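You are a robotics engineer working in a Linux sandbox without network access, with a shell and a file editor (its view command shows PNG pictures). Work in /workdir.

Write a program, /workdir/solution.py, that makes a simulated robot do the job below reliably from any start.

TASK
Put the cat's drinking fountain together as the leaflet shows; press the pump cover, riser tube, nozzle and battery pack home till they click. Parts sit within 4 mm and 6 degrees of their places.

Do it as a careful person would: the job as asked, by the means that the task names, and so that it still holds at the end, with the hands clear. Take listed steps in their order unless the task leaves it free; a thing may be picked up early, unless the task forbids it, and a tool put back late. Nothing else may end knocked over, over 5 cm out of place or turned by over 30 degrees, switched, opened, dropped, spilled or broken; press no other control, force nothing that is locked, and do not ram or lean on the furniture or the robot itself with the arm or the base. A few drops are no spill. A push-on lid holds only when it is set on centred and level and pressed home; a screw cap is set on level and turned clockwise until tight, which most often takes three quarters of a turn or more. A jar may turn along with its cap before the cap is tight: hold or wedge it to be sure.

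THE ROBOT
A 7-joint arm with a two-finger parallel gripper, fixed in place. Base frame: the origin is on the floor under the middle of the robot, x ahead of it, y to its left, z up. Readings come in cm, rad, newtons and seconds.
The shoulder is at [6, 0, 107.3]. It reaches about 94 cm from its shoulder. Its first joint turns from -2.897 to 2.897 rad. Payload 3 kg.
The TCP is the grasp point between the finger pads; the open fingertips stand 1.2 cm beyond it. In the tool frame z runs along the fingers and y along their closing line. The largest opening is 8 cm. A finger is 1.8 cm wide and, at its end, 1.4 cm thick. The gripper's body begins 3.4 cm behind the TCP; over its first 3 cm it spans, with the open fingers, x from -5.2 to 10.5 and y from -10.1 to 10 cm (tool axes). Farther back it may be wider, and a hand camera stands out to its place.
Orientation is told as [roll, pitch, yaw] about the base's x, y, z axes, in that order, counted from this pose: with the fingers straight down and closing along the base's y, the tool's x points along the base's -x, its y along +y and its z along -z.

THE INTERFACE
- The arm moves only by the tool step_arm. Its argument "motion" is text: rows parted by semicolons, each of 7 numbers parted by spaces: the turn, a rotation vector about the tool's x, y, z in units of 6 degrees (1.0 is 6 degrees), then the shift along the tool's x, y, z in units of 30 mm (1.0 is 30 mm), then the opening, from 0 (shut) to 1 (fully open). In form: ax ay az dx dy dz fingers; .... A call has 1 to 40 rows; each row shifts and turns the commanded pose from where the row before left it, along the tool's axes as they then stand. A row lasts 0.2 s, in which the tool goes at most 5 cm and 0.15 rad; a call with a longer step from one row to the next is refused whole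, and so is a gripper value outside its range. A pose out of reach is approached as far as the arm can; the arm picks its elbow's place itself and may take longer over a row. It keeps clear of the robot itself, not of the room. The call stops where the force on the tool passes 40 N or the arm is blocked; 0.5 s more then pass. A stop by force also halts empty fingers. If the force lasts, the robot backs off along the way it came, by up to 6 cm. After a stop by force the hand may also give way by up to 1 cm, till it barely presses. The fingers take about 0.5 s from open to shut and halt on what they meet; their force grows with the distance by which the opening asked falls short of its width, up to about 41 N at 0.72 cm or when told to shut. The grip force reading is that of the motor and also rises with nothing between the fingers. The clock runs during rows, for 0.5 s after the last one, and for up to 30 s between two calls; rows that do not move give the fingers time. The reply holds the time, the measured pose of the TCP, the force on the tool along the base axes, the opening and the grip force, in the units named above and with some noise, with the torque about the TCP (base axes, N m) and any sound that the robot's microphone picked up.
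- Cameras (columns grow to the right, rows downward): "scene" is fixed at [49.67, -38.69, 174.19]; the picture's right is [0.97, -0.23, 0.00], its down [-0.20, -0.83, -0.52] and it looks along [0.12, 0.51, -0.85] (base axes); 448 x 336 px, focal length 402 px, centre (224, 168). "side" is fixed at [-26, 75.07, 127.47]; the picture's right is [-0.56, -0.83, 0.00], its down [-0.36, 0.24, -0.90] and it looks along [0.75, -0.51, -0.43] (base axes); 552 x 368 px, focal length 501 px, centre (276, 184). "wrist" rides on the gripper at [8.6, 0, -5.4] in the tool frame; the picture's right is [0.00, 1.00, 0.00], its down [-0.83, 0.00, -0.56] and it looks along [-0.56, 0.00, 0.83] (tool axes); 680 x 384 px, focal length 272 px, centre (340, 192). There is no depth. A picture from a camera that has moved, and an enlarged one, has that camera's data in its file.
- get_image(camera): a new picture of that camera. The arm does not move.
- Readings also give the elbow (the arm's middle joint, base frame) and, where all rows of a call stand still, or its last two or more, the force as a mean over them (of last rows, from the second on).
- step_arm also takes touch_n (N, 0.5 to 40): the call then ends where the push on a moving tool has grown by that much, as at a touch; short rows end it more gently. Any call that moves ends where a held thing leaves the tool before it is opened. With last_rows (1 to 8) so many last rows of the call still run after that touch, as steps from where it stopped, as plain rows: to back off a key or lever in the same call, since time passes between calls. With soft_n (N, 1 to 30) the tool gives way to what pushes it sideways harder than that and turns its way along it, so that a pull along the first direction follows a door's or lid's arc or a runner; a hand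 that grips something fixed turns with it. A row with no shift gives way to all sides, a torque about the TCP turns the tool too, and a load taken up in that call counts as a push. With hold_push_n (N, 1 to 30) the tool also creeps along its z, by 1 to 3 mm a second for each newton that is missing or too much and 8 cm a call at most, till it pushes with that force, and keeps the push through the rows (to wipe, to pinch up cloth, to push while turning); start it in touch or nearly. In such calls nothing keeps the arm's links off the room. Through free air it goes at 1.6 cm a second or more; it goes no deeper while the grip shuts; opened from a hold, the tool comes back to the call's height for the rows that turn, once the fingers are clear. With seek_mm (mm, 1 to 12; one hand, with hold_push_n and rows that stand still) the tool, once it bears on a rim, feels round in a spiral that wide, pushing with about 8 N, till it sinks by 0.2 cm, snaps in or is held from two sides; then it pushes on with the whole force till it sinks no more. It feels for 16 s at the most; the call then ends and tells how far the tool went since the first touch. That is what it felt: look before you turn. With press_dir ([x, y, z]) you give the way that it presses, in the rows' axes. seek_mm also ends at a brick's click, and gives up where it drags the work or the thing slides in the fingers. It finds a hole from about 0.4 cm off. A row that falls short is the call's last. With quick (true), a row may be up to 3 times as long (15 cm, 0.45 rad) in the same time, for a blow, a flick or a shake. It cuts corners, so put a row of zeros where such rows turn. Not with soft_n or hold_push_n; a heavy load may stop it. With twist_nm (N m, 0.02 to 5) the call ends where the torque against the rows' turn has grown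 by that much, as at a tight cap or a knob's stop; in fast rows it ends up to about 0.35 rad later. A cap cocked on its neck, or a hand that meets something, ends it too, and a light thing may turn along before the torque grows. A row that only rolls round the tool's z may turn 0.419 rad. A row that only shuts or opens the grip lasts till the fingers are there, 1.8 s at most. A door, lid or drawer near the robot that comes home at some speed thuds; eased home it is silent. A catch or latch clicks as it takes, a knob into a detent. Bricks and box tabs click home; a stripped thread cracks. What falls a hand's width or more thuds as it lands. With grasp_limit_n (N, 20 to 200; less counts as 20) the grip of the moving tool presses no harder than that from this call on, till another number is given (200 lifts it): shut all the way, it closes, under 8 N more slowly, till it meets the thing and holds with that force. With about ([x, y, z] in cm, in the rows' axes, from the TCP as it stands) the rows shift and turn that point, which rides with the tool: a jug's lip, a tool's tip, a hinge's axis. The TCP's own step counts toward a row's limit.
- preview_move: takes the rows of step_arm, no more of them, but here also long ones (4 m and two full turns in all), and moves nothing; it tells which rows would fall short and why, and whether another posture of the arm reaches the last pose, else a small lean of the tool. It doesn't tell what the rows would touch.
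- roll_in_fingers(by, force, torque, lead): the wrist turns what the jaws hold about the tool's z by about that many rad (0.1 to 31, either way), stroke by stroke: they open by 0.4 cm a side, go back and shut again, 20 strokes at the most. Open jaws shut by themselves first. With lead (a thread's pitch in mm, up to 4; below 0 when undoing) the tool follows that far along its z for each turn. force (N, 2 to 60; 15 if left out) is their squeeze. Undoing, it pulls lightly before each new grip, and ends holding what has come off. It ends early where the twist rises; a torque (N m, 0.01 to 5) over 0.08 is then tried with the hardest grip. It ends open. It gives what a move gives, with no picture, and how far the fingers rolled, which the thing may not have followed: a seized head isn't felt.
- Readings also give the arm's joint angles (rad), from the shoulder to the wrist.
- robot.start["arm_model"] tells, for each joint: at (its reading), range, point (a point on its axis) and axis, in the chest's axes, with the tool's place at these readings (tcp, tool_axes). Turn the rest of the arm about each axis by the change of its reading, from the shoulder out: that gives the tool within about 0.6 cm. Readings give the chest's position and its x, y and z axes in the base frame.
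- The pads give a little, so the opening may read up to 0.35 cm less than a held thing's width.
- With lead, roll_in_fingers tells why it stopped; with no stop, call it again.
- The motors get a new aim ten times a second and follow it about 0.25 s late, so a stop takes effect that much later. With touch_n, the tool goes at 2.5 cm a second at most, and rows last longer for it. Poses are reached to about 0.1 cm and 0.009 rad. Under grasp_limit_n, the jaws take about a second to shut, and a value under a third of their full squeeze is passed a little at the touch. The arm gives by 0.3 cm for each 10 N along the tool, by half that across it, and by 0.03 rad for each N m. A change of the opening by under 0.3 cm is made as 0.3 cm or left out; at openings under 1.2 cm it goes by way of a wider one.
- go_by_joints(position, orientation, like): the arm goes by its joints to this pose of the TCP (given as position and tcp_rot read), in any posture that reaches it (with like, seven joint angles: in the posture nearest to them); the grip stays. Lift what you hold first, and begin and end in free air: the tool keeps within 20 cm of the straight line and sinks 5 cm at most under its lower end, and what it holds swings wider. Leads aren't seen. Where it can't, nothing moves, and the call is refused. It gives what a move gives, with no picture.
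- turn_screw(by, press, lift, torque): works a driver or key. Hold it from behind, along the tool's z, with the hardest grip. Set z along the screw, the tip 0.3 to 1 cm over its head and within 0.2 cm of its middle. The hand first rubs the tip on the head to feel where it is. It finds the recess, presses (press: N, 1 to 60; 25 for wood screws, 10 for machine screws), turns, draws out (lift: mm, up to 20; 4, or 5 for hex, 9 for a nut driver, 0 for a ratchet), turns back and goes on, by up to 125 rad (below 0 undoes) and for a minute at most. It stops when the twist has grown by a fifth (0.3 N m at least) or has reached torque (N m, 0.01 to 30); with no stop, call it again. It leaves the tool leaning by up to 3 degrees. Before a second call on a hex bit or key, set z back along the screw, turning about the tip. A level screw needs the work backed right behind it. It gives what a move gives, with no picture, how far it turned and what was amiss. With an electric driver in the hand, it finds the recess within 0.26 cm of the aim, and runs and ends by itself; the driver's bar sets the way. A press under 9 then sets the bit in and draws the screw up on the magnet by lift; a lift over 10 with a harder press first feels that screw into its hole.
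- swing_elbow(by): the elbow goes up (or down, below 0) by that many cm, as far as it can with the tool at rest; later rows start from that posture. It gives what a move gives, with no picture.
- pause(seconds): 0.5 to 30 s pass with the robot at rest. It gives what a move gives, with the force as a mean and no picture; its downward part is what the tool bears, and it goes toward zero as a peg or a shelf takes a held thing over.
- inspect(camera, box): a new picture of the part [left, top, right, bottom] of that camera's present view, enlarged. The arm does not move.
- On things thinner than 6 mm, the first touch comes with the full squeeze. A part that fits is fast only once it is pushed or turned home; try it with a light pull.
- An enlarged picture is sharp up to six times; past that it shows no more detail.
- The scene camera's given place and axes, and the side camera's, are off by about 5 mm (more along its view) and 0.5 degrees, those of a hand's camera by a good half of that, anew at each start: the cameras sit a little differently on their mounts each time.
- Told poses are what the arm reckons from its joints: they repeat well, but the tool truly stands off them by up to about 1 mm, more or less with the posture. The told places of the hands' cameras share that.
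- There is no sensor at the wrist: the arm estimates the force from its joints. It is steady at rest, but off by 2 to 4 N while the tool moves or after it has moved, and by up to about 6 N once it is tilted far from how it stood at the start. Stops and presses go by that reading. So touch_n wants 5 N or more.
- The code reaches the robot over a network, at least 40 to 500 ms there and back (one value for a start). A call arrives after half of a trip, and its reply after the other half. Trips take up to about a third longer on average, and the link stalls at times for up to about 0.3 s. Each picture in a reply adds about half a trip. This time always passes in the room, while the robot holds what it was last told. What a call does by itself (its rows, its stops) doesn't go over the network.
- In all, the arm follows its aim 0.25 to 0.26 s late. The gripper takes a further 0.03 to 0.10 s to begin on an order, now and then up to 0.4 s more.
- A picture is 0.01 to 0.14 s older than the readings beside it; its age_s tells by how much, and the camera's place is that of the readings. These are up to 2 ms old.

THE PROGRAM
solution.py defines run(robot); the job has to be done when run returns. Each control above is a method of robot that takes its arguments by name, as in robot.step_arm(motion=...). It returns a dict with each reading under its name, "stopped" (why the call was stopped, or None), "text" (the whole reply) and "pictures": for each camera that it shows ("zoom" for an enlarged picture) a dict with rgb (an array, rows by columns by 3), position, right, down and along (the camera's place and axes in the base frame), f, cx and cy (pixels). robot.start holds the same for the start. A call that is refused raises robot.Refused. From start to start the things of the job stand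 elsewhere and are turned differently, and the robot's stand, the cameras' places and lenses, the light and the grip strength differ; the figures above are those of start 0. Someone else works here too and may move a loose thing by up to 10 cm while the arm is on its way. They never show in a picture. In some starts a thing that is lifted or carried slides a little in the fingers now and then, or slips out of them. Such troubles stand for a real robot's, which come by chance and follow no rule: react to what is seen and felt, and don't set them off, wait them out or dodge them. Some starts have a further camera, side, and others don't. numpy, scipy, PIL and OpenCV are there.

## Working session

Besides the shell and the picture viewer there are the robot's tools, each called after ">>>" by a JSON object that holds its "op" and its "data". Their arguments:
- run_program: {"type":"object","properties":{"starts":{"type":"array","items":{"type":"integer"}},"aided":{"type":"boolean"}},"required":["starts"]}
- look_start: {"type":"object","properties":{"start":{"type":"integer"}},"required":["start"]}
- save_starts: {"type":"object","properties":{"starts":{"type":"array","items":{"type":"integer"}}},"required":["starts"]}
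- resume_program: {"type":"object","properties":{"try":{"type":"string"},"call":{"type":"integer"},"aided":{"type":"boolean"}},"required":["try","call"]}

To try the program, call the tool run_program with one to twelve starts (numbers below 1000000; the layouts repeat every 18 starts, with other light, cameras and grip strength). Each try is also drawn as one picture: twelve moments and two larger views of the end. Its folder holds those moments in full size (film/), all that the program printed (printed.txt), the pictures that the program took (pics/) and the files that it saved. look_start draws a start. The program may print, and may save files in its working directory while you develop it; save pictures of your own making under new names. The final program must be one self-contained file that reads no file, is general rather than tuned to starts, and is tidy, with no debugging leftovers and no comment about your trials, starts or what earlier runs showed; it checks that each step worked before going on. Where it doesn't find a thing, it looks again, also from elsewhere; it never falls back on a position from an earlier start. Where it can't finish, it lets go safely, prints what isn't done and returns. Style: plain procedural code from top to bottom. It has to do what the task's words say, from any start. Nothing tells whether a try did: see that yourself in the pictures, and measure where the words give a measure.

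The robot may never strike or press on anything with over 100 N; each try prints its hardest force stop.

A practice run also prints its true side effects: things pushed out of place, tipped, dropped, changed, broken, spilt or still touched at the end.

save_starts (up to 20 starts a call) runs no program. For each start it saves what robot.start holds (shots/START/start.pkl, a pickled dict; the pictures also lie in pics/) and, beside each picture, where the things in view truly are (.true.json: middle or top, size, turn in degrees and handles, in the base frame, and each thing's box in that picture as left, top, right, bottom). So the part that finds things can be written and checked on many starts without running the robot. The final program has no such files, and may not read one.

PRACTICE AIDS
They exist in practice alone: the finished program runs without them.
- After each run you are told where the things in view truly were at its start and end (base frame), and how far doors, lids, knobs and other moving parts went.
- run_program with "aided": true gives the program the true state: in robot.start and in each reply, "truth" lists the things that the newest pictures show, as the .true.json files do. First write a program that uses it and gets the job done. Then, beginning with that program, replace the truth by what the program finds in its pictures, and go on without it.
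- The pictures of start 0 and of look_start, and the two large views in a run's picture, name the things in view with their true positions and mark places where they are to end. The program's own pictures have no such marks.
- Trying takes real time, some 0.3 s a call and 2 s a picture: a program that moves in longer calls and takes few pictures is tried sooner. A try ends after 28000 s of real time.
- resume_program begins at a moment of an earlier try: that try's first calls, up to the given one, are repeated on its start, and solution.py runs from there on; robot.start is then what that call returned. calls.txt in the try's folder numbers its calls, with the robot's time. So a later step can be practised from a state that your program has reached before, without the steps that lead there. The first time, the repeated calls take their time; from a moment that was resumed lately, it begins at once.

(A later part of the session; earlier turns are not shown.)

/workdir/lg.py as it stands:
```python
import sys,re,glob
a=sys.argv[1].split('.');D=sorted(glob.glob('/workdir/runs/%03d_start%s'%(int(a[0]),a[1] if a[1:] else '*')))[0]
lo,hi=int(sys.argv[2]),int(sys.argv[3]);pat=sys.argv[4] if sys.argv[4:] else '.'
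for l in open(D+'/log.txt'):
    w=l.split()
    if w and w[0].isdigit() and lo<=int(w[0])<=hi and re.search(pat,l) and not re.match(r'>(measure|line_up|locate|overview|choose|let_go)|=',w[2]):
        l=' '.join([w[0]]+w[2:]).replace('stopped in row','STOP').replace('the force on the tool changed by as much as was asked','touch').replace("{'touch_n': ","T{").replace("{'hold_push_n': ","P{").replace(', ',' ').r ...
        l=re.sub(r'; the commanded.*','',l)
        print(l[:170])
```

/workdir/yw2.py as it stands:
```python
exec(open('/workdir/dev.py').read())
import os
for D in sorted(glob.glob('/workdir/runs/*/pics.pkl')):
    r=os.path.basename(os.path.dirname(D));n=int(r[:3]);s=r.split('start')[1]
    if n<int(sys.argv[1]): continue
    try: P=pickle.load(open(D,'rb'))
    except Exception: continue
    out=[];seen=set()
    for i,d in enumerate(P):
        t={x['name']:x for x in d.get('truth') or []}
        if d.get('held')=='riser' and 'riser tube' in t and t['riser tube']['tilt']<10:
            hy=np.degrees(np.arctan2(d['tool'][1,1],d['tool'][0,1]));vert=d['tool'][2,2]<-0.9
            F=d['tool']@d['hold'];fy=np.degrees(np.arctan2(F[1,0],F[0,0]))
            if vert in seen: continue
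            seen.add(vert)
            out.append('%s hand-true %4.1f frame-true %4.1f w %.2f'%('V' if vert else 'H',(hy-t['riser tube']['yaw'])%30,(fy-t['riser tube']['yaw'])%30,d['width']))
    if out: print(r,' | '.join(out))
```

```bash
cd /workdir && python3 lg.py 55.13 108 140 | cut -c1-230; python3 yw2.py 55; grep -h "force" runs/055_start*/log.txt | cut -c1-260 | head
```

```text
108 step 10 P{12} [42.29 16.69 80.16] [-0.005 0.016 0.449] F [-4.1 0.6 11.4] w 0.84 30.0 snap Q 0.7 0.2 -0.2 2.7 0.2 0.3 -0.1
109 step 1 [42.26 16.67 80.17] [-0.005 0.011 0.447] F [-0.4 -1.5 3.7] w 0.84 29.8 Q 0.7 0.2 -0.2 2.7 0.2 0.2 -0.1
110 step 1 [42.31 16.61 80.17] [-0.009 0.021 0.447] F [0.4 -0.6 3.0] w 2.13 0.1 Q 0.7 0.2 -0.2 2.7 0.2 0.3 -0.1
111 step 3 [42.24 16.62 82.49] [-0.01 0.022 0.449] F [0.0 -0.9 -0.1] w 2.13 0.1 Q 0.7 0.1 -0.3 2.7 0.1 0.3 -0.1
112 step 1 [42.26 16.73 82.65] [-0.005 0.011 0.449] F [1.2 -1.7 -0.5] w 2.13 0.0 Q 0.7 0.1 -0.3 2.7 0.1 0.3 -0.1
113 step 2 [42.26 16.62 86.74] [-0.007 0.01 0.447] F [0.3 -0.9 -0.7] w 2.13 0.1 Q 0.7 -0.0 -0.3 2.7 -0.0 0.4 0.0
113 >check_seated cover
114 step 1 [42.24 16.68 86.71] [-0.002 0.009 0.44] F [0.7 -0.9 -0.6] w 8.01 0.1 Q 0.7 -0.0 -0.3 2.7 -0.0 0.4 0.0
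115 fit#29 cover q0.81 d [-0.04 0.06 -0.16] [ 0.2 -0.1 0 ] ERR [0.17 0.11 -0.1] tilt 0.2/0
115 fit#29 cover q0.57 d [-0.06 -0.04 0 ] [ 0 0 0.] ERR [0.11 0.07 0.07] tilt 0.0/0
115 >confirm sleeve
117 step 8 [23.39 40.89 95.06] [0.001 0.445 1.168] F [-0.7 0.2 -0.1] w 8.01 0.1 Q 1.1 0.1 0.1 2.2 -0.0 1.3 0.0
118 step 1 [23.49 40.79 94.78] [0.001 0.445 1.168] F [0.2 -1.5 0.2] w 8.01 0.0 Q 1.1 0.1 0.1 2.2 -0.0 1.3 0.0
120 fit#31 sleeve q0.87 d [ 0.09 -0.05 0 ] [ 0 0 -0.] ERR [-0.02 0.1 0.02] tilt 0.0/0
120 >advance sleeve
121 grip True ([22.88 39.7 77.62 0.0 -0.0 0.0 -0.12] (7.1 5.6))
121 >pick sleeve
122 step 4 [22.87 39.63 82.57] [-0.002 0.005 1.046] F [0.4 -0.1 -0.2] w 7.11 0.1 Q 1.1 0.2 0.1 2.6 -0.1 0.3 0.2
123 fit#32 sleeve q0.79 d [0 0.04 0 ] [0 0 0.] ERR [-0.02 0.14 0.02] tilt 0.0/0
124 step 1 [22.9 39.65 80.6] [0.003 0.0 1.046] F [0.6 -1.3 1.4] w 7.11 0.2 Q 1.1 0.2 0.0 2.6 -0.0 0.3 0.1
125 step 6 T{7} [22.87 39.62 77.61] [0.004 0.0 1.047] F [1.3 -1.1 -0.6] w 7.11 0.1 Q 1.1 0.3 0.0 2.6 -0.0 0.2 0.1
126 step 1 [22.88 39.6 77.54] [0.004 0.0 1.047] F [1.1 -1.1 -0.3] w 4.77 0.0 STOP 1: the held thing left the tool
126 ! the fingers missed it
126 ! the fingers missed it
126 >get_clear
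127 step 1 [22.88 39.61 77.55] [0.004 0.0 1.047] F [1.1 -1.1 -0.3] w 5.76 0.0 Q 1.1 0.3 0.0 2.6 -0.0 0.2 0.1
128 step 4 [22.85 39.59 82.56] [0.003 -0.002 1.046] F [-0.4 -0.1 -1.7] w 5.76 0.1 Q 1.1 0.2 0.1 2.6 -0.0 0.3 0.1
128 >check_bowl
130 step 1 [22.9 39.64 86.0] [0.003 -0.003 1.047] F [-0.1 -0.6 0.7] w 7.96 0.0 Q 1.1 0.1 0.1 2.6 -0.0 0.4 0.1
131 step 10 [42.06 16.42 107.19] [0.002 0.447 0.429] F [-0.3 0.9 0.1] w 7.96 0.0 Q 0.7 -0.2 -0.3 2.2 -0.0 1.5 0.0
132 fit#33 bowl q0.70 d [-0.13 -0.02 0 ] [ 0 0 0.] ERR [0.08 0.12 0.02] tilt 0.0/0
132 >examine sleeve
134 step 10 [18.93 40.91 88.78] [-0.005 0.0 -0.333] F [0.3 -0.5 1.3] w 7.96 0.1 Q 1.0 -0.0 0.3 2.6 0.0 0.5 1.6
137 step 12 [21.43 36.03 88.73] [0.002 0.0 1.177] F [-0.1 -0.1 -0.4] w 7.96 0.0 Q 1.0 -0.1 0.2 2.8 0.0 0.5 -0.0
140 step 14 [26.84 38.74 88.76] [0.002 -0.003 2.869] F [0.5 -0.6 -0.4] w 7.96 0.1 Q 1.0 0.0 0.1 2.6 0.0 0.5 -1.8
055_start1 H hand-true 14.8 frame-true 14.9 w 1.27 | V hand-true 20.2 frame-true 20.2 w 1.38
055_start13 H hand-true 24.4 frame-true 24.2 w 1.30 | V hand-true 20.5 frame-true 20.5 w 1.32
 144  151.7    step 20 {'touch_n': 6} [25.37, 63.07, 81.71] [-0.005, -0.019, 1.258] F [-0.2, 0.4, 0.2] w 5.29 24.9  stopped in row 9: the force on the tool changed by as much as was asked; the commanded pose now lies on the row's line, as far along as the tool
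 172  189.1   step 9 {'touch_n': 6} [-14.58, 45.1, 79.89] [0.026, 1.391, 1.508] F [-0.8, 1.4, -0.1] w 1.27 33.0  stopped in row 9: the force on the tool changed by as much as was asked; the commanded pose now lies on the row's line, as far along as the tool go
 173  190.3   step 2 {'touch_n': 6} [-14.62, 45.12, 79.89] [-0.005, 1.391, 1.473] F [-1.0, 1.6, -0.3] w 1.27 32.7  stopped in row 2: the force on the tool changed by as much as was asked; the commanded pose now lies on the row's line, as far along as the tool 
 194  227.4   step 1  [-14.77, 44.47, 80.72] [0.004, 0.004, 2.094] F [1.3, -0.9, 4.7] w 1.33 33.0  stopped in row 1: the force on the tool passed its limit at 40 N (the readings are from after the stop); the commanded pose is now the measured one  Q 1.9 0.4 0.
 267  306.2    step 35 {'touch_n': 6} [25.27, 63.0, 88.61] [-0.002, -0.003, 0.992] F [1.0, 0.1, 0.7] w 2.21 32.8  stopped in row 11: the force on the tool changed by as much as was asked; the commanded pose now lies on the row's line, as far along as the tool 
 268  307.6    step 28 {'touch_n': 6} [25.23, 62.99, 88.62] [-0.002, -0.003, 0.992] F [0.8, 1.0, 0.1] w 2.21 32.7  stopped in row 4: the force on the tool changed by as much as was asked; the commanded pose now lies on the row's line, as far along as the tool 
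 107  124.6    step 12 {'touch_n': 6} [42.26, 16.71, 80.31] [-0.002, 0.019, 0.447] F [-0.7, -1.0, 1.1] w 0.84 29.7  stopped in row 12: the force on the tool changed by as much as was asked; the commanded pose now lies on the row's line, as far along as the too
 181  223.5   step 9 {'touch_n': 6} [8.22, 46.7, 79.98] [0.018, 1.391, 1.541] F [1.2, 0.2, 2.0] w 1.3 30.3  stopped in row 9: the force on the tool changed by as much as was asked; the commanded pose now lies on the row's line, as far along as the tool got  Q 
 182  224.9   step 2 {'touch_n': 6} [8.21, 46.65, 79.98] [0.02, 1.391, 1.543] F [0.9, 0.3, 2.5] w 1.3 29.8  stopped in row 2: the force on the tool changed by as much as was asked; the commanded pose now lies on the row's line, as far along as the tool got  Q 
 201  244.6    step 1  [8.28, 46.16, 80.79] [-0.004, 0.0, 1.733] F [0.2, -1.1, 0.5] w 2.22 3.4  stopped in row 1: the force on the tool passed its limit at 40 N (the readings are from after the stop); the commanded pose is now the measured one  Q 1.4 0.3 0.1 2
```

```bash
cd /workdir && python3 lg.py 55.13 140 225 | cut -c1-200; echo; python3 lg.py 55.1 130 215 | cut -c1-200
```

```text
140 step 14 [26.84 38.74 88.76] [0.002 -0.003 2.869] F [0.5 -0.6 -0.4] w 7.96 0.1 Q 1.0 0.0 0.1 2.6 0.0 0.5 -1.8
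141 >pose_in sleeve
141 fit#36 sleeve q0.79 d [ 0.12 -0.02 -0.03] [0 0 0.5] ERR [0.1 0.12 -0.01] tilt 0.0/0
141 >advance sleeve
142 grip True ([23.0 39.72 77.62 0.0 -0.0 0.0 0.15] (7.1 5.6))
142 >pick sleeve
143 step 12 [23.01 39.66 82.63] [0.002 0.0 1.314] F [-0.2 -0.1 0.4] w 7.06 0.1 Q 1.2 0.2 -0.0 2.6 0.0 0.3 -0.2
144 fit#37 sleeve q0.84 d [0 0 0.] [ 0 0 -0.] ERR [0.1 0.12 0.02] tilt 0.0/0
145 step 1 [23.03 39.7 80.66] [0.002 0.0 1.314] F [0.3 -0.8 0.8] w 7.06 0.1 Q 1.2 0.2 -0.0 2.6 0.0 0.3 -0.2
146 step 7 T{7} [23.05 39.66 77.66] [0.002 0.0 1.314] F [-0.2 0.1 1.1] w 7.06 0.1 Q 1.2 0.3 -0.0 2.6 0.0 0.2 -0.2
147 step 1 [23.05 39.66 77.69] [0.003 0.0 1.314] F [-0.3 0.4 1.8] w 4.84 2.5 Q 1.2 0.3 -0.0 2.6 0.0 0.2 -0.2
148 step 3 [23.06 39.66 80.13] [0.002 -0.002 1.314] F [-0.4 0.2 -0.5] w 4.84 1.7 Q 1.2 0.3 -0.0 2.6 0.0 0.3 -0.2
148 >insert sleeve
150 step 2 [23.01 39.61 88.04] [0.002 -0.002 1.314] F [-0.6 -0.8 -1.1] w 4.84 2.5 Q 1.2 0.0 -0.0 2.6 0.0 0.5 -0.2
151 step 8 [42.18 16.57 88.08] [0.002 -0.002 0.44] F [-1.7 -0.4 -0.6] w 4.84 2.4 Q 0.7 -0.1 -0.3 2.7 -0.0 0.5 0.0
152 step 8 T{8} [42.17 16.65 84.15] [0.0 -0.002 0.442] F [1.6 -0.6 -0.9] w 4.84 2.1 Q 0.7 0.1 -0.3 2.7 0.1 0.3 -0.1
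153 fit#38 sleeve q0.83 d [ 0.07 0 -0.05] [-0.1 0.2 0 ] ERR [0.09 0.14 0.05] tilt 0.1/0
153 fit#38 cover q0.71 d [ 0.08 0.05 0 ] [ 0 0 -0.] ERR [0.19 0.12 0.07] tilt 0.0/0
154 step 1 [42.26 16.75 83.41] [0.0 -0.002 0.442] F [0.9 -0.7 -0.6] w 4.84 1.9 Q 0.7 0.1 -0.3 2.7 0.1 0.3 -0.1
154 >bring_home sleeve
155 step 21 T{6} [42.28 16.69 79.15] [0.0 -0.002 0.442] F [-0.3 -1.1 1.3] w 5.5 29.7 Q 0.8 0.3 -0.3 2.7 0.3 0.2 -0.2
156 step 1 [42.28 16.7 79.16] [0.0 -0.002 0.442] F [-0.3 -1.0 1.2] w 6.8 0.1 Q 0.8 0.3 -0.3 2.7 0.3 0.2 -0.2
157 step 3 [42.27 16.7 81.64] [0.0 -0.002 0.442] F [0.5 0.6 -1.0] w 6.8 0.0 Q 0.8 0.2 -0.3 2.7 0.2 0.3 -0.2
158 step 2 [42.24 16.7 85.65] [0.0 -0.002 0.442] F [1.0 -0.1 -1.1] w 6.8 0.1 Q 0.8 0.0 -0.4 2.7 0.0 0.4 -0.0
158 >check_seated sleeve
159 step 1 [42.26 16.71 85.64] [0.0 -0.002 0.442] F [1.1 0.1 -1.3] w 8.01 0.2 Q 0.8 0.0 -0.4 2.7 0.0 0.4 -0.0
160 fit#39 sleeve q0.96 d [ 0.04 -0.03 0.03] [0.2 0 0 ] ERR [0.12 0.19 0.05] tilt 0.2/0
160 fit#39 sleeve q0.91 d [ 0.01 0 0 ] [ 0 0 -0.] ERR [0.14 0.19 0.02] tilt 0.0/0
160 >confirm riser
162 step 1 [42.29 16.7 85.77] [0.0 -0.002 0.442] F [0.6 -0.2 -1.2] w 8.01 0.1 Q 0.8 0.0 -0.4 2.7 0.0 0.4 -0.0
163 step 8 [52.46 44.39 94.0] [-0.004 0.449 0.762] F [0.0 0.8 0.0] w 8.01 0.0 Q 0.9 0.7 -0.2 1.3 0.1 1.6 -0.1
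165 fit#41 riser q0.73 d [0 0.06 0 ] [0 0 -0.9] ERR [0.03 0.19 0.06] tilt 94.0/94
165 fit#41 riser q0.48 d [-0.17 -0.17 0 ] [ 0 0 -1.8] ERR [0.05 -0.03 0.06] tilt 94.0/94
165 >advance riser
166 grip True ([51.6 41.32 75.49 0.2 -0.15 0.0 0.91] (np.float64(3.0999999999999996) 1.4))
166 >pick riser
167 step 9 [51.69 41.27 80.52] [-0.002 -0.248 1.642] F [1.1 -0.9 -0.3] w 3.08 0.0 Q 0.6 0.6 0.1 2.0 0.4 0.4 -1.3
168 fit#42 riser q0.79 d [0.03 0.02 0 ] [0 0 0.1] ERR [0.07 0.21 0.06] tilt 94.0/94
168 fit#42 riser q0.38 d [ 0.08 0.2 0 ] [0 0 0.9] ERR [0.05 0.38 0.06] tilt 94.0/94
169 step 1 [51.69 41.32 78.41] [-0.002 -0.248 1.644] F [-0.5 -1.4 -1.7] w 3.08 0.1 Q 0.6 0.6 0.1 2.0 0.4 0.4 -1.3
170 step 6 T{7} [51.7 41.35 75.57] [-0.003 -0.248 1.644] F [0.6 -0.8 0.3] w 3.08 0.2 Q 0.6 0.7 0.1 2.0 0.4 0.3 -1.3
171 step 1 [51.7 41.34 75.53] [-0.002 -0.248 1.644] F [0.6 -0.9 0.3] w 1.3 30.2 Q 0.6 0.7 0.1 2.0 0.4 0.3 -1.3
172 step 3 [51.66 41.33 78.02] [-0.002 -0.248 1.644] F [-0.7 -0.5 -0.9] w 1.3 30.1 Q 0.6 0.6 0.1 2.0 0.4 0.3 -1.3
173 step 2 [51.69 41.32 81.99] [-0.002 -0.246 1.644] F [-0.3 -1.3 0.1] w 1.3 29.2 Q 0.6 0.5 0.1 2.1 0.3 0.4 -1.2
174 fit#43 riser q0.88 d [-0.08 -0.02 -0.09] [ 0 -0.1 0.1] ERR [0.04 0.18 0.07] tilt 94.0/94
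174 >put_down
176 step 1 [51.71 41.34 82.99] [-0.002 -0.248 1.644] F [0.1 -1.0 -1.3] w 1.3 29.7 Q 0.6 0.5 0.1 2.1 0.3 0.4 -1.2
177 step 15 [8.19 46.57 83.16] [0.012 1.391 1.54] F [1.1 0.1 1.6] w 1.3 29.6 Q 1.5 1.1 0.1 1.3 -0.0 2.2 0.0
178 step 1 T{8} [8.18 46.56 83.14] [0.017 1.391 1.543] F [0.5 0.4 1.9] w 1.3 30.5 Q 1.5 1.1 0.1 1.3 -0.0 2.2 0.0
179 fit#44 riser q0.79 d [ 0.02 0 -0.01] [0 0.1 0 ] ERR [0.01 0.08 0.01] tilt 0.1/0
180 step 5 T{6} [8.19 46.57 81.07] [0.017 1.391 1.543] F [0.2 -0.3 2.2] w 1.3 30.4 Q 1.5 1.1 0.1 1.2 -0.1 2.2 0.0
181 step 9 T{6} [8.22 46.7 79.98] [0.018 1.391 1.541] F [1.2 0.2 2.0] w 1.3 30.3 STOP 9: touch
182 step 2 T{6} [8.21 46.65 79.98] [0.02 1.391 1.543] F [0.9 0.3 2.5] w 1.3 29.8 STOP 2: touch
183 step 1 [8.21 46.65 79.98] [0.02 1.391 1.543] F [0.9 0.2 2.0] w 2.6 0.1 Q 1.5 1.1 0.1 1.2 -0.0 2.2 0.0
184 step 3 [8.24 46.7 82.52] [0.019 1.389 1.543] F [0.2 0.9 0.8] w 2.6 0.1 Q 1.5 1.1 0.1 1.2 -0.0 2.2 0.0
185 step 2 [8.2 46.64 86.47] [0.019 1.389 1.543] F [0.9 1.4 1.3] w 2.6 0.1 Q 1.5 1.0 0.1 1.3 -0.0 2.2 0.0
185 >confirm riser
187 step 8 [8.31 47.19 96.86] [-0.002 0.454 1.529] F [-0.4 -1.0 -0.6] w 7.96 0.1 Q 1.4 0.2 0.1 2.1 -0.0 1.3 0.0
189 fit#46 riser q0.85 d [0.08 0.11 0 ] [0 0 0.] ERR [0.02 0.06 0.07] tilt 0.0/0
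189 >advance riser
190 grip True ([8.22 46.06 80.52 0.0 0.0 -0.0 -0.0] (2.9 1.4))
190 >pick riser
191 step 4 [8.25 45.94 85.52] [0.002 0.005 1.522] F [0.5 -1.2 -1.3] w 2.86 0.1 Q 1.4 0.2 0.1 2.5 -0.0 0.5 0.0
192 fit#47 riser q0.70 d [0.03 0.03 0 ] [0 0 0.] ERR [0.06 0.09 0.07] tilt 0.0/0
193 step 1 [8.19 46.03 83.5] [0.003 0.0 1.525] F [0.2 -0.6 -0.5] w 2.86 0.0 Q 1.4 0.2 0.1 2.5 -0.0 0.4 0.0
194 step 6 T{7} [8.3 46.06 80.58] [0.002 0.0 1.523] F [0.7 -0.6 -1.7] w 2.86 0.1 Q 1.4 0.3 0.1 2.5 -0.1 0.3 0.0
195 step 1 [8.33 46.06 80.59] [-0.003 -0.002 1.522] F [0.2 -0.1 -1.5] w 1.39 29.9 Q 1.4 0.3 0.1 2.5 -0.1 0.3 0.1
195 >find_flats
196 step 1 [8.33 46.06 80.59] [-0.003 -0.002 1.522] F [0.2 0.0 -1.4] w 1.98 0.0 Q 1.4 0.3 0.1 2.5 -0.1 0.3 0.1
197 step 1 [8.3 46.07 80.59] [-0.003 -0.002 1.627] F [-0.3 -1.2 -0.9] w 1.98 0.1 Q 1.4 0.3 0.1 2.5 -0.1 0.3 -0.0
198 step 1 [8.31 46.06 80.59] [-0.003 -0.002 1.625] F [-0.2 -1.1 -0.9] w 1.41 29.7 Q 1.4 0.3 0.1 2.5 -0.1 0.3 -0.0
199 step 1 [8.31 46.07 80.59] [-0.003 -0.002 1.625] F [-0.2 -1.2 -0.9] w 2.0 0.2 Q 1.4 0.3 0.1 2.5 -0.1 0.3 -0.0
200 step 1 [8.31 46.07 80.6] [-0.005 -0.002 1.731] F [0.3 -1.2 -0.6] w 2.0 0.1 Q 1.4 0.3 0.1 2.5 -0.1 0.3 -0.1
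201 step 1 [8.28 46.16 80.79] [-0.004 0.0 1.733] F [0.2 -1.1 0.5] w 2.22 3.4 STOP 1: the force on the tool passed its limit at 40 N (the readings are from after the stop)
202 step 1 [8.28 46.17 80.8] [-0.004 0.0 1.733] F [-0.1 -1.0 0.4] w 2.05 0.1 Q 1.4 0.3 0.1 2.5 -0.1 0.3 -0.1
203 step 1 [8.41 46.17 80.81] [-0.005 0.0 1.836] F [0.2 -1.2 -0.7] w 2.05 0.0 Q 1.4 0.3 0.1 2.5 -0.1 0.3 -0.2
204 step 1 [8.34 46.15 80.8] [-0.004 0.0 1.834] F [1.0 -1.5 0.2] w 2.31 0.5 STOP 1: the force on the tool passed its limit at 40 N (the readings are from after the stop)
205 step 1 [8.34 46.17 80.81] [-0.004 0.0 1.834] F [0.9 -1.3 0.1] w 2.05 0.0 Q 1.4 0.3 0.1 2.5 -0.1 0.3 -0.2
206 step 1 [8.32 46.17 80.81] [-0.006 0.0 1.941] F [0.6 -1.5 0.5] w 2.05 0.1 Q 1.3 0.3 0.2 2.5 -0.2 0.3 -0.3
207 step 1 [8.32 46.17 80.81] [-0.004 0.0 1.939] F [0.4 -1.5 0.4] w 1.32 29.9 Q 1.3 0.3 0.2 2.5 -0.2 0.3 -0.3
208 step 3 [8.29 46.13 83.29] [-0.004 0.0 1.939] F [0.8 -1.0 0.2] w 1.32 30.3 Q 1.3 0.2 0.2 2.5 -0.1 0.4 -0.3
208 >insert riser
210 step 2 [8.39 46.11 91.08] [-0.004 0.0 1.939] F [0.1 -0.7 -1.2] w 1.32 30.4 Q 1.3 0.0 0.2 2.5 -0.0 0.6 -0.4
211 step 12 [42.26 16.68 90.96] [0.002 -0.005 0.444] F [-0.3 -1.2 -0.5] w 1.32 30.3 Q 0.7 -0.1 -0.2 2.7 -0.1 0.6 0.0
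212 step 6 T{8} [42.26 16.74 88.21] [0.002 -0.005 0.445] F [0.4 -1.7 1.2] w 1.32 30.2 Q 0.7 -0.1 -0.2 2.7 -0.0 0.5 0.0
213 fit#48 riser q0.85 d [ 0.19 -0.01 0.2 ] [0 0.3 0 ] ERR [0.07 0.09 0.0] tilt 0.1/0
213 fit#48 cover q0.68 d [ 0.03 -0.04 0 ] [0 0 -0.] ERR [0.11 0.09 0.07] tilt 0.0/0
214 step 1 [42.36 16.81 87.67] [0.002 -0.005 0.445] F [0.3 -1.2 0.7] w 1.32 30.1 Q 0.7 -0.0 -0.2 2.7 -0.0 0.4 0.0
214 >bring_home riser
215 step 10 T{6} [42.33 16.78 85.83] [0.002 -0.003 0.445] F [-0.7 -1.0 -0.5] w 1.32 29.9 Q 0.7 0.0 -0.2 2.7 0.0 0.4 -0.0
216 step 10 P{12} [42.48 16.8 85.81] [0.004 -0.008 0.445] F [-1.3 -0.3 11.5] w 1.32 29.6 Q 0.7 0.0 -0.2 2.7 0.0 0.4 -0.0
217 step 10 P{17} [42.51 16.79 85.79] [0.004 -0.008 0.445] F [-0.9 -0.3 16.2] w 1.32 30.3 Q 0.7 0.0 -0.2 2.7 0.0 0.4 -0.0
218 step 10 P{22} [42.53 16.8 85.7] [0.002 -0.012 0.445] F [-0.9 -0.8 22.0] w 1.32 29.9 snap Q 0.7 0.0 -0.2 2.7 0.0 0.4 -0.0
219 step 1 [42.44 16.79 85.71] [0.003 -0.017 0.445] F [-0.5 0.1 9.1] w 1.32 30.1 Q 0.7 0.0 -0.2 2.7 0.0 0.4 -0.0
220 step 1 [42.41 16.78 85.71] [0.002 -0.019 0.445] F [1.3 0.6 2.7] w 1.32 30.3 Q 0.7 0.0 -0.2 2.7 0.0 0.4 -0.0
221 step 1 [42.35 16.73 85.68] [-0.002 -0.007 0.445] F [0.9 -0.2 -0.5] w 2.64 0.1 Q 0.7 0.0 -0.2 2.7 0.0 0.4 -0.0
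222 step 3 [42.38 16.73 88.12] [-0.002 -0.007 0.445] F [1.2 -0.6 -1.1] w 2.64 0.1 Q 0.7 -0.1 -0.2 2.7 -0.0 0.5 0.0
223 step 2 [42.43 16.73 92.15] [-0.002 -0.007 0.445] F [0.2 -0.2 -1.6] w 2.64 0.1 Q 0.6 -0.2 -0.2 2.7 -0.1 0.6 0.0
223 >check_seated riser
224 step 1 [42.43 16.73 92.14] [-0.002 -0.007 0.445] F [0.1 -0.3 -1.4] w 8.01 0.0 Q 0.6 -0.2 -0.2 2.7 -0.1 0.6 0.0
225 fit#49 riser q0.81 d [-0.05 -0.02 0.02] [0 0.2 0 ] ERR [0.08 0.16 0.02] tilt 0.2/0
225 fit#49 riser q0.74 d [0.03 0 0 ] [ 0 0 -0.] ERR [0.1 0.17 -0.0] tilt 0.0/0
225 >confirm basket

130 step 7 T{7} [13.27 40.44 77.58] [0.002 0.003 1.309] F [-0.9 0.8 0.1] w 7.05 0.1 Q 1.1 0.3 0.2 2.6 -0.4 0.2 0.4
131 step 1 [13.28 40.43 77.6] [0.002 0.003 1.309] F [-0.8 1.0 1.1] w 4.81 2.0 Q 1.1 0.3 0.2 2.6 -0.4 0.2 0.4
132 step 3 [13.26 40.42 78.21] [0.002 0.002 1.309] F [-0.5 0.8 -0.7] w 4.81 2.0 STOP 1: the held thing left the tool
133 step 2 [13.27 40.46 80.02] [0.002 0.003 1.309] F [0.3 0.9 0.4] w 4.81 2.0 Q 1.0 0.3 0.3 2.7 -0.3 0.3 0.3
133 >insert sleeve
135 step 2 [13.16 40.47 87.97] [0.002 0.002 1.309] F [0.6 1.8 -0.8] w 4.81 1.9 Q 0.9 -0.0 0.5 2.7 0.0 0.5 0.1
136 step 7 [25.23 62.91 88.05] [-0.002 0.009 1.265] F [-0.8 -0.3 0.5] w 4.81 1.3 Q 0.9 0.6 0.4 1.8 -0.3 0.8 0.2
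137 step 9 T{8} [25.2 62.83 84.03] [-0.004 0.005 1.265] F [-0.8 0.1 -0.5] w 4.81 1.5 Q 0.9 0.7 0.4 1.8 -0.3 0.8 0.2
138 fit#33 sleeve q0.76 d [ 0.24 -0.01 -0.2 ] [-0.1 1.2 0 ] ERR [-0.15 -0.24 0.18] tilt 1.4/0
138 fit#33 cover q0.68 d [ 0.01 0.03 0 ] [ 0 0 0.] ERR [-0.1 -0.01 0.02] tilt 0.0/0
139 step 1 [25.26 63.05 83.11] [-0.002 -0.017 1.258] F [-0.5 -0.1 -0.1] w 4.81 1.6 Q 1.0 0.7 0.3 1.8 -0.3 0.7 0.2
140 fit#34 sleeve q0.71 d [ 0 0 -0.] [0 0 0.] ERR [-0.17 -0.23 0.18] tilt 0.2/1
140 fit#34 cover q0.69 d [ 0.04 0.03 0 ] [ 0 0 -0.] ERR [-0.06 0.02 0.02] tilt 0.0/0
141 step 1 [25.27 63.04 83.12] [-0.002 -0.015 1.258] F [-0.2 0.0 -0.2] w 4.81 2.0 Q 1.0 0.7 0.3 1.8 -0.3 0.7 0.2
142 fit#35 sleeve q0.71 d [0 0 -0.] [0 0 0.] ERR [-0.16 -0.24 0.18] tilt 0.2/1
142 fit#35 cover q0.68 d [ 0.01 -0.02 0 ] [ 0 0 -0.] ERR [-0.05 -0.0 0.02] tilt 0.0/0
143 step 1 [25.36 63.06 83.14] [-0.002 -0.015 1.258] F [-0.4 -0.4 -0.3] w 4.81 1.3 Q 1.0 0.7 0.3 1.8 -0.3 0.7 0.2
143 >bring_home sleeve
144 step 20 T{6} [25.37 63.07 81.71] [-0.005 -0.019 1.258] F [-0.2 0.4 0.2] w 5.29 24.9 STOP 9: touch
145 step 13 T{6} [25.29 63.02 79.03] [-0.005 -0.019 1.267] F [0.1 1.4 0.3] w 5.35 32.5 Q 1.0 0.8 0.3 1.8 -0.4 0.7 0.2
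146 step 1 [25.31 62.93 79.04] [0.003 -0.019 1.267] F [0.6 1.3 0.5] w 6.66 0.1 Q 1.0 0.8 0.3 1.8 -0.4 0.7 0.2
147 step 3 [25.34 62.98 81.52] [0.003 -0.019 1.267] F [0.4 -0.2 0.3] w 6.66 0.1 Q 1.0 0.7 0.3 1.8 -0.3 0.7 0.2
148 step 2 [25.39 63.0 85.57] [0.003 -0.019 1.267] F [0.0 0.1 -1.0] w 6.66 0.1 Q 0.9 0.6 0.4 1.8 -0.3 0.8 0.2
148 >check_seated sleeve
149 step 1 [25.35 62.97 85.56] [0.003 -0.019 1.267] F [-0.2 0.3 -0.2] w 7.96 0.1 Q 0.9 0.6 0.4 1.8 -0.3 0.8 0.2
150 fit#36 sleeve q0.95 d [ 0.04 -0.02 0.02] [-0.1 0.1 0 ] ERR [-0.11 -0.01 -0.01] tilt 0.2/0
150 fit#36 sleeve q0.91 d [0.01 0.02 0 ] [0 0 0.] ERR [-0.11 0.0 -0.03] tilt 0.0/0
150 >confirm riser
152 step 1 [25.34 62.95 85.78] [0.003 -0.019 1.267] F [-0.1 0.0 -0.2] w 7.96 0.1 Q 0.9 0.6 0.4 1.8 -0.3 0.8 0.2
153 step 6 [8.12 51.81 93.97] [0.0 0.445 1.523] F [-0.2 1.0 1.8] w 7.96 0.2 Q 1.0 0.4 0.6 1.9 -0.2 1.3 0.1
155 fit#38 riser q0.78 d [ 0.13 0.09 0 ] [0 0 2.1] ERR [-0.18 -0.2 0.01] tilt 94.0/94
155 fit#38 riser q0.54 d [-0.31 0.35 0 ] [0 0 2.7] ERR [-0.33 0.17 0.01] tilt 94.0/94
155 >advance riser
156 grip True ([7.7 52.82 75.44 -0.1 0.23 0.0 3.54] (np.float64(3.0999999999999996) 1.4))
156 >pick riser
157 step 28 [7.78 52.87 83.78] [-0.005 -0.248 -1.194] F [-1.3 1.8 -0.5] w 3.08 0.1 Q 0.6 0.7 1.0 2.1 -0.8 1.1 -3.0
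158 step 1 [7.8 52.83 80.37] [0.002 -0.251 -1.201] F [-1.1 0.0 0.3] w 3.08 0.1 Q 0.7 0.8 0.9 2.0 -0.9 1.0 -2.9
159 fit#39 riser q0.88 d [0.07 0.03 0 ] [0 0 0.] ERR [-0.12 -0.17 0.01] tilt 94.0/94
159 fit#39 riser q0.38 d [ 0.28 -0.48 0 ] [ 0 0 -0.3] ERR [0.08 -0.68 0.01] tilt 94.0/94
160 step 1 [7.79 52.87 78.44] [0.002 -0.251 -1.201] F [-1.7 0.5 0.3] w 3.08 0.0 Q 0.7 0.8 0.9 2.0 -0.9 1.0 -2.9
161 step 6 T{7} [7.83 52.89 75.48] [0.002 -0.251 -1.201] F [-0.4 0.7 1.0] w 3.08 0.1 Q 0.7 0.9 0.9 2.0 -1.0 1.0 -2.9
162 step 1 [7.84 52.87 75.45] [0.002 -0.251 -1.202] F [-0.4 0.8 0.6] w 1.27 33.2 Q 0.7 0.9 0.9 2.0 -1.0 1.0 -2.9
163 step 3 [7.83 52.84 77.96] [0.002 -0.251 -1.201] F [-0.7 0.1 0.1] w 1.27 33.0 Q 0.7 0.8 0.9 2.0 -0.9 1.0 -2.9
164 step 2 [7.81 52.79 81.97] [0.002 -0.251 -1.201] F [-1.4 0.2 -0.1] w 1.27 32.7 Q 0.6 0.8 1.0 2.1 -0.8 1.1 -3.0
165 fit#40 riser q0.79 d [ 0.06 -0.03 -0.04] [ 0 0 0.3] ERR [-0.16 -0.15 0.06] tilt 93.9/94
165 >put_down
167 step 1 [7.79 52.8 83.16] [0.002 -0.251 -1.202] F [-0.9 -1.2 0.7] w 1.27 33.2 Q 0.6 0.8 1.0 2.1 -0.8 1.1 -3.0
168 step 30 [-14.54 45.16 83.15] [0.065 1.395 1.546] F [-2.2 0.6 0.2] w 1.27 32.7 Q 1.6 1.1 0.4 1.2 0.2 2.1 0.5
169 step 1 T{8} [-14.56 45.17 82.95] [0.026 1.389 1.508] F [-1.8 0.9 0.3] w 1.27 33.2 Q 1.6 1.1 0.4 1.2 0.2 2.1 0.5
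170 fit#41 riser q0.73 d [ 0.03 0.01 -0.01] [0 0.1 -0.1] ERR [-0.17 -0.05 -0.03] tilt 0.3/0
171 step 5 T{6} [-14.62 45.15 80.87] [0.026 1.389 1.508] F [-1.0 1.8 -0.5] w 1.27 33.1 Q 1.6 1.2 0.4 1.2 0.2 2.1 0.5
172 step 9 T{6} [-14.58 45.1 79.89] [0.026 1.391 1.508] F [-0.8 1.4 -0.1] w 1.27 33.0 STOP 9: touch
173 step 2 T{6} [-14.62 45.12 79.89] [-0.005 1.391 1.473] F [-1.0 1.6 -0.3] w 1.27 32.7 STOP 2: touch
174 step 1 [-14.62 45.11 79.88] [0.014 1.386 1.49] F [-1.2 1.4 -1.0] w 2.58 0.0 Q 1.6 1.2 0.4 1.2 0.2 2.1 0.5
175 step 3 [-14.64 45.09 82.35] [0.012 1.386 1.49] F [-1.7 1.7 0.0] w 2.58 0.0 Q 1.6 1.1 0.4 1.2 0.2 2.1 0.5
176 step 2 [-14.62 45.06 86.34] [0.014 1.386 1.491] F [-0.5 0.7 0.7] w 2.58 0.0 Q 1.6 1.0 0.4 1.3 0.2 2.1 0.5
176 >examine riser
178 step 14 [-18.77 42.35 91.89] [0.005 0.001 0.505] F [0.7 0.4 0.2] w 8.0 0.1 Q 1.7 0.1 0.4 2.4 -0.0 0.6 1.6
181 step 12 [-12.74 40.07 91.85] [-0.003 -0.002 2.009] F [-0.2 0.2 0.0] w 8.0 0.0 Q 0.3 0.3 1.7 2.6 -0.5 0.7 0.4
183 step 5 [-12.67 40.01 109.96] [-0.002 -0.003 2.005] F [0.8 -0.5 -1.9] w 8.0 0.0 Q -0.0 0.6 2.2 2.3 -0.5 1.3 0.4
184 go_by_joints [19.89 48.04 109.93] [0.0 -0.003 1.29] None Q [1.236 -0.166 0.051 2.183 0.01 1.119 -0.007]
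186 step 19 [-10.63 46.78 91.97] [0.0 -0.002 -2.578] F [0.7 0.9 -0.5] w 8.0 0.1 Q 1.6 0.1 0.3 2.4 -0.0 0.7 -1.8
187 step 1 [-10.48 46.91 91.84] [0.004 -0.002 -2.58] F [0.3 0.8 -0.9] w 8.0 0.1 Q 1.6 0.1 0.3 2.4 -0.1 0.7 -1.8
188 >pose_in riser
188 fit#44 riser q0.67 d [-0.01 -0.08 -0.02] [ 0.2 -0.4 0 ] ERR [-0.03 -0.12 0.0] tilt 0.4/0
188 >advance riser
189 grip True ([-14.6 44.4 80.47 0.0 -0.0 0.0 0.09] (2.9 1.4))
189 >pick riser
190 step 13 [-14.63 44.37 85.43] [0.004 0.004 2.093] F [-0.2 -0.6 -0.8] w 2.86 0.1 Q 1.8 0.2 0.1 2.4 -0.1 0.5 -0.0
191 fit#45 riser q0.59 d [-0.1 0 0 ] [0 0 0.] ERR [-0.1 -0.1 0.02] tilt 0.0/0
192 step 1 [-14.68 44.4 83.47] [0.002 0.004 2.093] F [-0.4 0.5 0.7] w 2.86 0.0 Q 1.9 0.3 0.1 2.4 -0.1 0.4 -0.0
193 step 6 T{7} [-14.75 44.37 80.48] [0.002 0.004 2.093] F [-0.3 0.5 0.0] w 2.86 0.2 Q 1.9 0.4 0.1 2.4 -0.1 0.4 0.0
194 step 1 [-14.77 44.47 80.72] [0.004 0.004 2.094] F [1.3 -0.9 4.7] w 1.33 33.0 STOP 1: the force on the tool passed its limit at 40 N (the readings are from after the s
194 >find_flats
195 step 1 [-14.8 44.45 80.6] [0.002 0.004 2.094] F [0.6 -0.1 0.8] w 2.04 0.0 Q 1.9 0.4 0.1 2.4 -0.1 0.4 0.0
196 step 1 [-14.82 44.45 80.62] [0.002 0.004 2.199] F [0.3 0.2 0.3] w 2.04 0.0 Q 1.8 0.4 0.2 2.4 -0.1 0.4 -0.1
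197 step 1 [-14.82 44.45 80.62] [0.002 0.004 2.199] F [0.2 0.1 0.2] w 1.38 33.3 Q 1.8 0.4 0.2 2.4 -0.1 0.4 -0.1
198 step 1 [-14.82 44.45 80.62] [0.002 0.004 2.199] F [0.2 0.1 0.3] w 1.98 0.0 Q 1.8 0.4 0.2 2.4 -0.1 0.4 -0.1
199 step 1 [-14.8 44.46 80.63] [0.002 0.003 2.305] F [-0.4 0.1 -0.1] w 1.98 0.1 Q 1.8 0.4 0.2 2.4 -0.2 0.4 -0.2
200 step 1 [-14.8 44.45 80.62] [0.002 0.003 2.304] F [-0.4 0.0 -0.3] w 1.4 32.7 Q 1.8 0.4 0.2 2.4 -0.2 0.4 -0.2
201 step 1 [-14.79 44.46 80.63] [0.002 0.003 2.304] F [-0.4 0.0 -0.2] w 1.99 0.2 Q 1.8 0.4 0.2 2.4 -0.2 0.4 -0.2
202 step 1 [-14.81 44.45 80.64] [0.0 0.004 2.41] F [-0.4 0.2 -0.5] w 1.99 0.1 Q 1.8 0.4 0.2 2.4 -0.2 0.4 -0.3
203 step 1 [-14.8 44.45 80.63] [0.0 0.004 2.41] F [-0.2 0.3 -0.5] w 1.4 33.1 Q 1.8 0.4 0.2 2.4 -0.2 0.4 -0.3
204 step 1 [-14.8 44.45 80.63] [0.0 0.004 2.41] F [-0.2 0.2 -0.5] w 1.99 0.1 Q 1.8 0.4 0.2 2.4 -0.2 0.4 -0.3
205 step 1 [-14.83 44.44 80.64] [0.0 0.003 2.513] F [-0.1 -1.0 -0.5] w 1.99 0.0 Q 1.8 0.4 0.2 2.4 -0.2 0.4 -0.4
206 step 1 [-14.81 44.43 80.63] [0.0 0.003 2.511] F [-0.5 -1.2 0.0] w 1.35 33.5 Q 1.8 0.4 0.2 2.4 -0.2 0.4 -0.4
207 step 1 [-14.81 44.43 80.63] [0.0 0.003 2.511] F [-0.2 -1.1 -0.8] w 1.95 0.0 Q 1.8 0.4 0.2 2.4 -0.2 0.4 -0.4
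208 step 1 [-14.79 44.44 80.63] [0.0 0.003 2.621] F [-0.3 0.3 -1.1] w 1.95 0.0 Q 1.7 0.4 0.2 2.4 -0.2 0.4 -0.4
209 step 1 [-14.79 44.43 80.63] [-0.004 -0.003 2.622] F [-0.2 0.1 -1.1] w 1.38 33.4 Q 1.7 0.4 0.2 2.4 -0.2 0.4 -0.4
210 step 1 [-14.79 44.43 80.63] [0.0 0.004 2.621] F [0.0 0.3 -0.8] w 1.98 0.1 Q 1.7 0.4 0.2 2.4 -0.2 0.4 -0.4
211 step 1 [-14.74 44.48 80.58] [0.0 0.004 2.726] F [-0.6 0.5 0.3] w 1.98 0.1 Q 1.7 0.4 0.3 2.4 -0.3 0.4 -0.5
212 step 1 [-14.73 44.48 80.58] [0.0 0.004 2.725] F [-0.7 0.3 0.3] w 1.4 33.3 Q 1.7 0.4 0.3 2.4 -0.3 0.4 -0.5
213 step 1 [-14.72 44.48 80.58] [0.0 0.005 2.725] F [-0.8 0.2 0.2] w 1.99 0.1 Q 1.7 0.4 0.3 2.4 -0.3 0.4 -0.5
214 step 1 [-14.74 44.48 80.59] [0.007 -0.001 2.831] F [-0.2 0.1 -0.5] w 1.99 0.2 Q 1.7 0.4 0.3 2.4 -0.3 0.4 -0.6
215 step 1 [-14.72 44.48 80.58] [0.007 -0.001 2.829] F [0.1 0.2 -0.6] w 1.4 32.9 Q 1.7 0.4 0.3 2.4 -0.3 0.4 -0.6
```

```bash
cd /workdir && ls runs/055_start13; cat runs/055_start13/printed.txt; sed -n 198,206p runs/055_start13/calls.txt; for f in runs/*/log.txt; do awk -v f=$f '/^ *[0-9]+ +[0-9.]+ +>/{s=$3" "$4} /passed its limit/{print f, s, $1}' $f; done | awk '{print $2,$3}' | sort | uniq -c | sort -rn | head -20; grep -c ">pick riser" runs/0[3-5]*/log.txt | awk -F: '{s+=$2} END{print s}'
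```

```text
calls.txt
film
film.png
log.txt
pics
pics.pkl
printed.txt
solution.py
The sleeve: the fingers missed it.
calls 248 pics 55 cpu 26 t 310.5
198 241.3 s step_arm
199 242.7 s step_arm
200 243.6 s step_arm
201 244.6 s step_arm
202 245.7 s step_arm
203 246.6 s step_arm
204 247.5 s step_arm
205 248.4 s step_arm
206 249.3 s step_arm
      1 >work_down 382
      1 >work_down 379
      1 >work_down 376
      1 >work_down 373
      1 >work_down 370
      1 >work_down 367
      1 >work_down 364
      1 >work_down 361
      1 >work_down 358
      1 >work_down 355
      1 >work_down 352
      1 >work_down 349
      1 >work_down 346
      1 >work_down 343
      1 >work_down 340
      1 >work_down 337
      1 >work_down 299
      1 >work_down 293
      1 >work_down 287
      1 >measure_hold 362
10
```

```bash
cd /workdir && for f in runs/*/log.txt; do awk -v f=$f '/^ *[0-9]+ +[0-9.]+ +>/{s=$3" "$4} /passed its limit/{print f, s, $1, $0}' $f; done | grep -E "pick|find_fl" | cut -c1-190; cat yw2.py
```

```text
runs/055_start13/log.txt >find_flats  201  201  244.6    step 1  [8.28, 46.16, 80.79] [-0.004, 0.0, 1.733] F [0.2, -1.1, 0.5] w 2.22 3.4  stopped in row 1: the force on the tool passed its l
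runs/055_start13/log.txt >find_flats  204  204  247.5    step 1  [8.34, 46.15, 80.8] [-0.004, 0.0, 1.834] F [1.0, -1.5, 0.2] w 2.31 0.5  stopped in row 1: the force on the tool passed its li
exec(open('/workdir/dev.py').read())
import os
for D in sorted(glob.glob('/workdir/runs/*/pics.pkl')):
    r=os.path.basename(os.path.dirname(D));n=int(r[:3]);s=r.split('start')[1]
    if n<int(sys.argv[1]): continue
    try: P=pickle.load(open(D,'rb'))
    except Exception: continue
    out=[];seen=set()
    for i,d in enumerate(P):
        t={x['name']:x for x in d.get('truth') or []}
        if d.get('held')=='riser' and 'riser tube' in t and t['riser tube']['tilt']<10:
            hy=np.degrees(np.arctan2(d['tool'][1,1],d['tool'][0,1]));vert=d['tool'][2,2]<-0.9
            F=d['tool']@d['hold'];fy=np.degrees(np.arctan2(F[1,0],F[0,0]))
            if vert in seen: continue
            seen.add(vert)
            out.append('%s hand-true %4.1f frame-true %4.1f w %.2f'%('V' if vert else 'H',(hy-t['riser tube']['yaw'])%30,(fy-t['riser tube']['yaw'])%30,d['width']))
    if out: print(r,' | '.join(out))
```

```bash
cd /workdir && ls runs | tr '\n' ' '; ls runs/*/log.txt | wc -l; for f in runs/*/log.txt; do awk -v f=$f '/>(pick|insert|put_down|bring_home|work_down|find_flats|let_go|get_clear|confirm|examine|hunt)/{s=$3" "$4} /passed its limit/{print f, s}' $f; done | sort | uniq -c
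```

```text
002_start0 004_start2 005_start0 006_start2 007_start2 008_start2 009_start2 010_start2 011_start2 012_start0 012_start1 012_start2 012_start3 012_start4 012_start5 012_start7 012_start8 013_start2 014_start2 015_start2 016_start0 016_start1 016_start2 016_start3 016_start4 016_start5 017_start2 018_start0 018_start2 018_start4 019_start10 019_start11 019_start12 019_start13 019_start14 019_start15 019_start16 019_start17 019_start6 019_start7 019_start8 019_start9 020_start12 021_start12 022_start12 023_start12 024_start12 025_start12 026_start9 027_start15 028_start12 029_start9 030_start15 031_start12 032_start9 033_start15 034_start12 035_start9 036_start15 037_start12 038_start9 039_start15 040_start12 041_start9 042_start15 043_start12 044_start9 045_start15 046_start10 046_start12 046_start13 046_start14 046_start15 046_start17 046_start8 046_start9 047_start9 048_start9 049_start9 050_start10 051_start10 052_start17 053_start0 053_start1 053_start12 053_start14 053_start15 053_start17 053_start8 053_start9 054_start8 055_start1 055_start13 73
      1 runs/016_start5/log.txt >insert dish
      1 runs/046_start10/log.txt >pick basket
      3 runs/046_start10/log.txt >work_down 
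     16 runs/046_start13/log.txt >work_down 
      1 runs/055_start1/log.txt >pick riser
      2 runs/055_start13/log.txt >find_flats 
```

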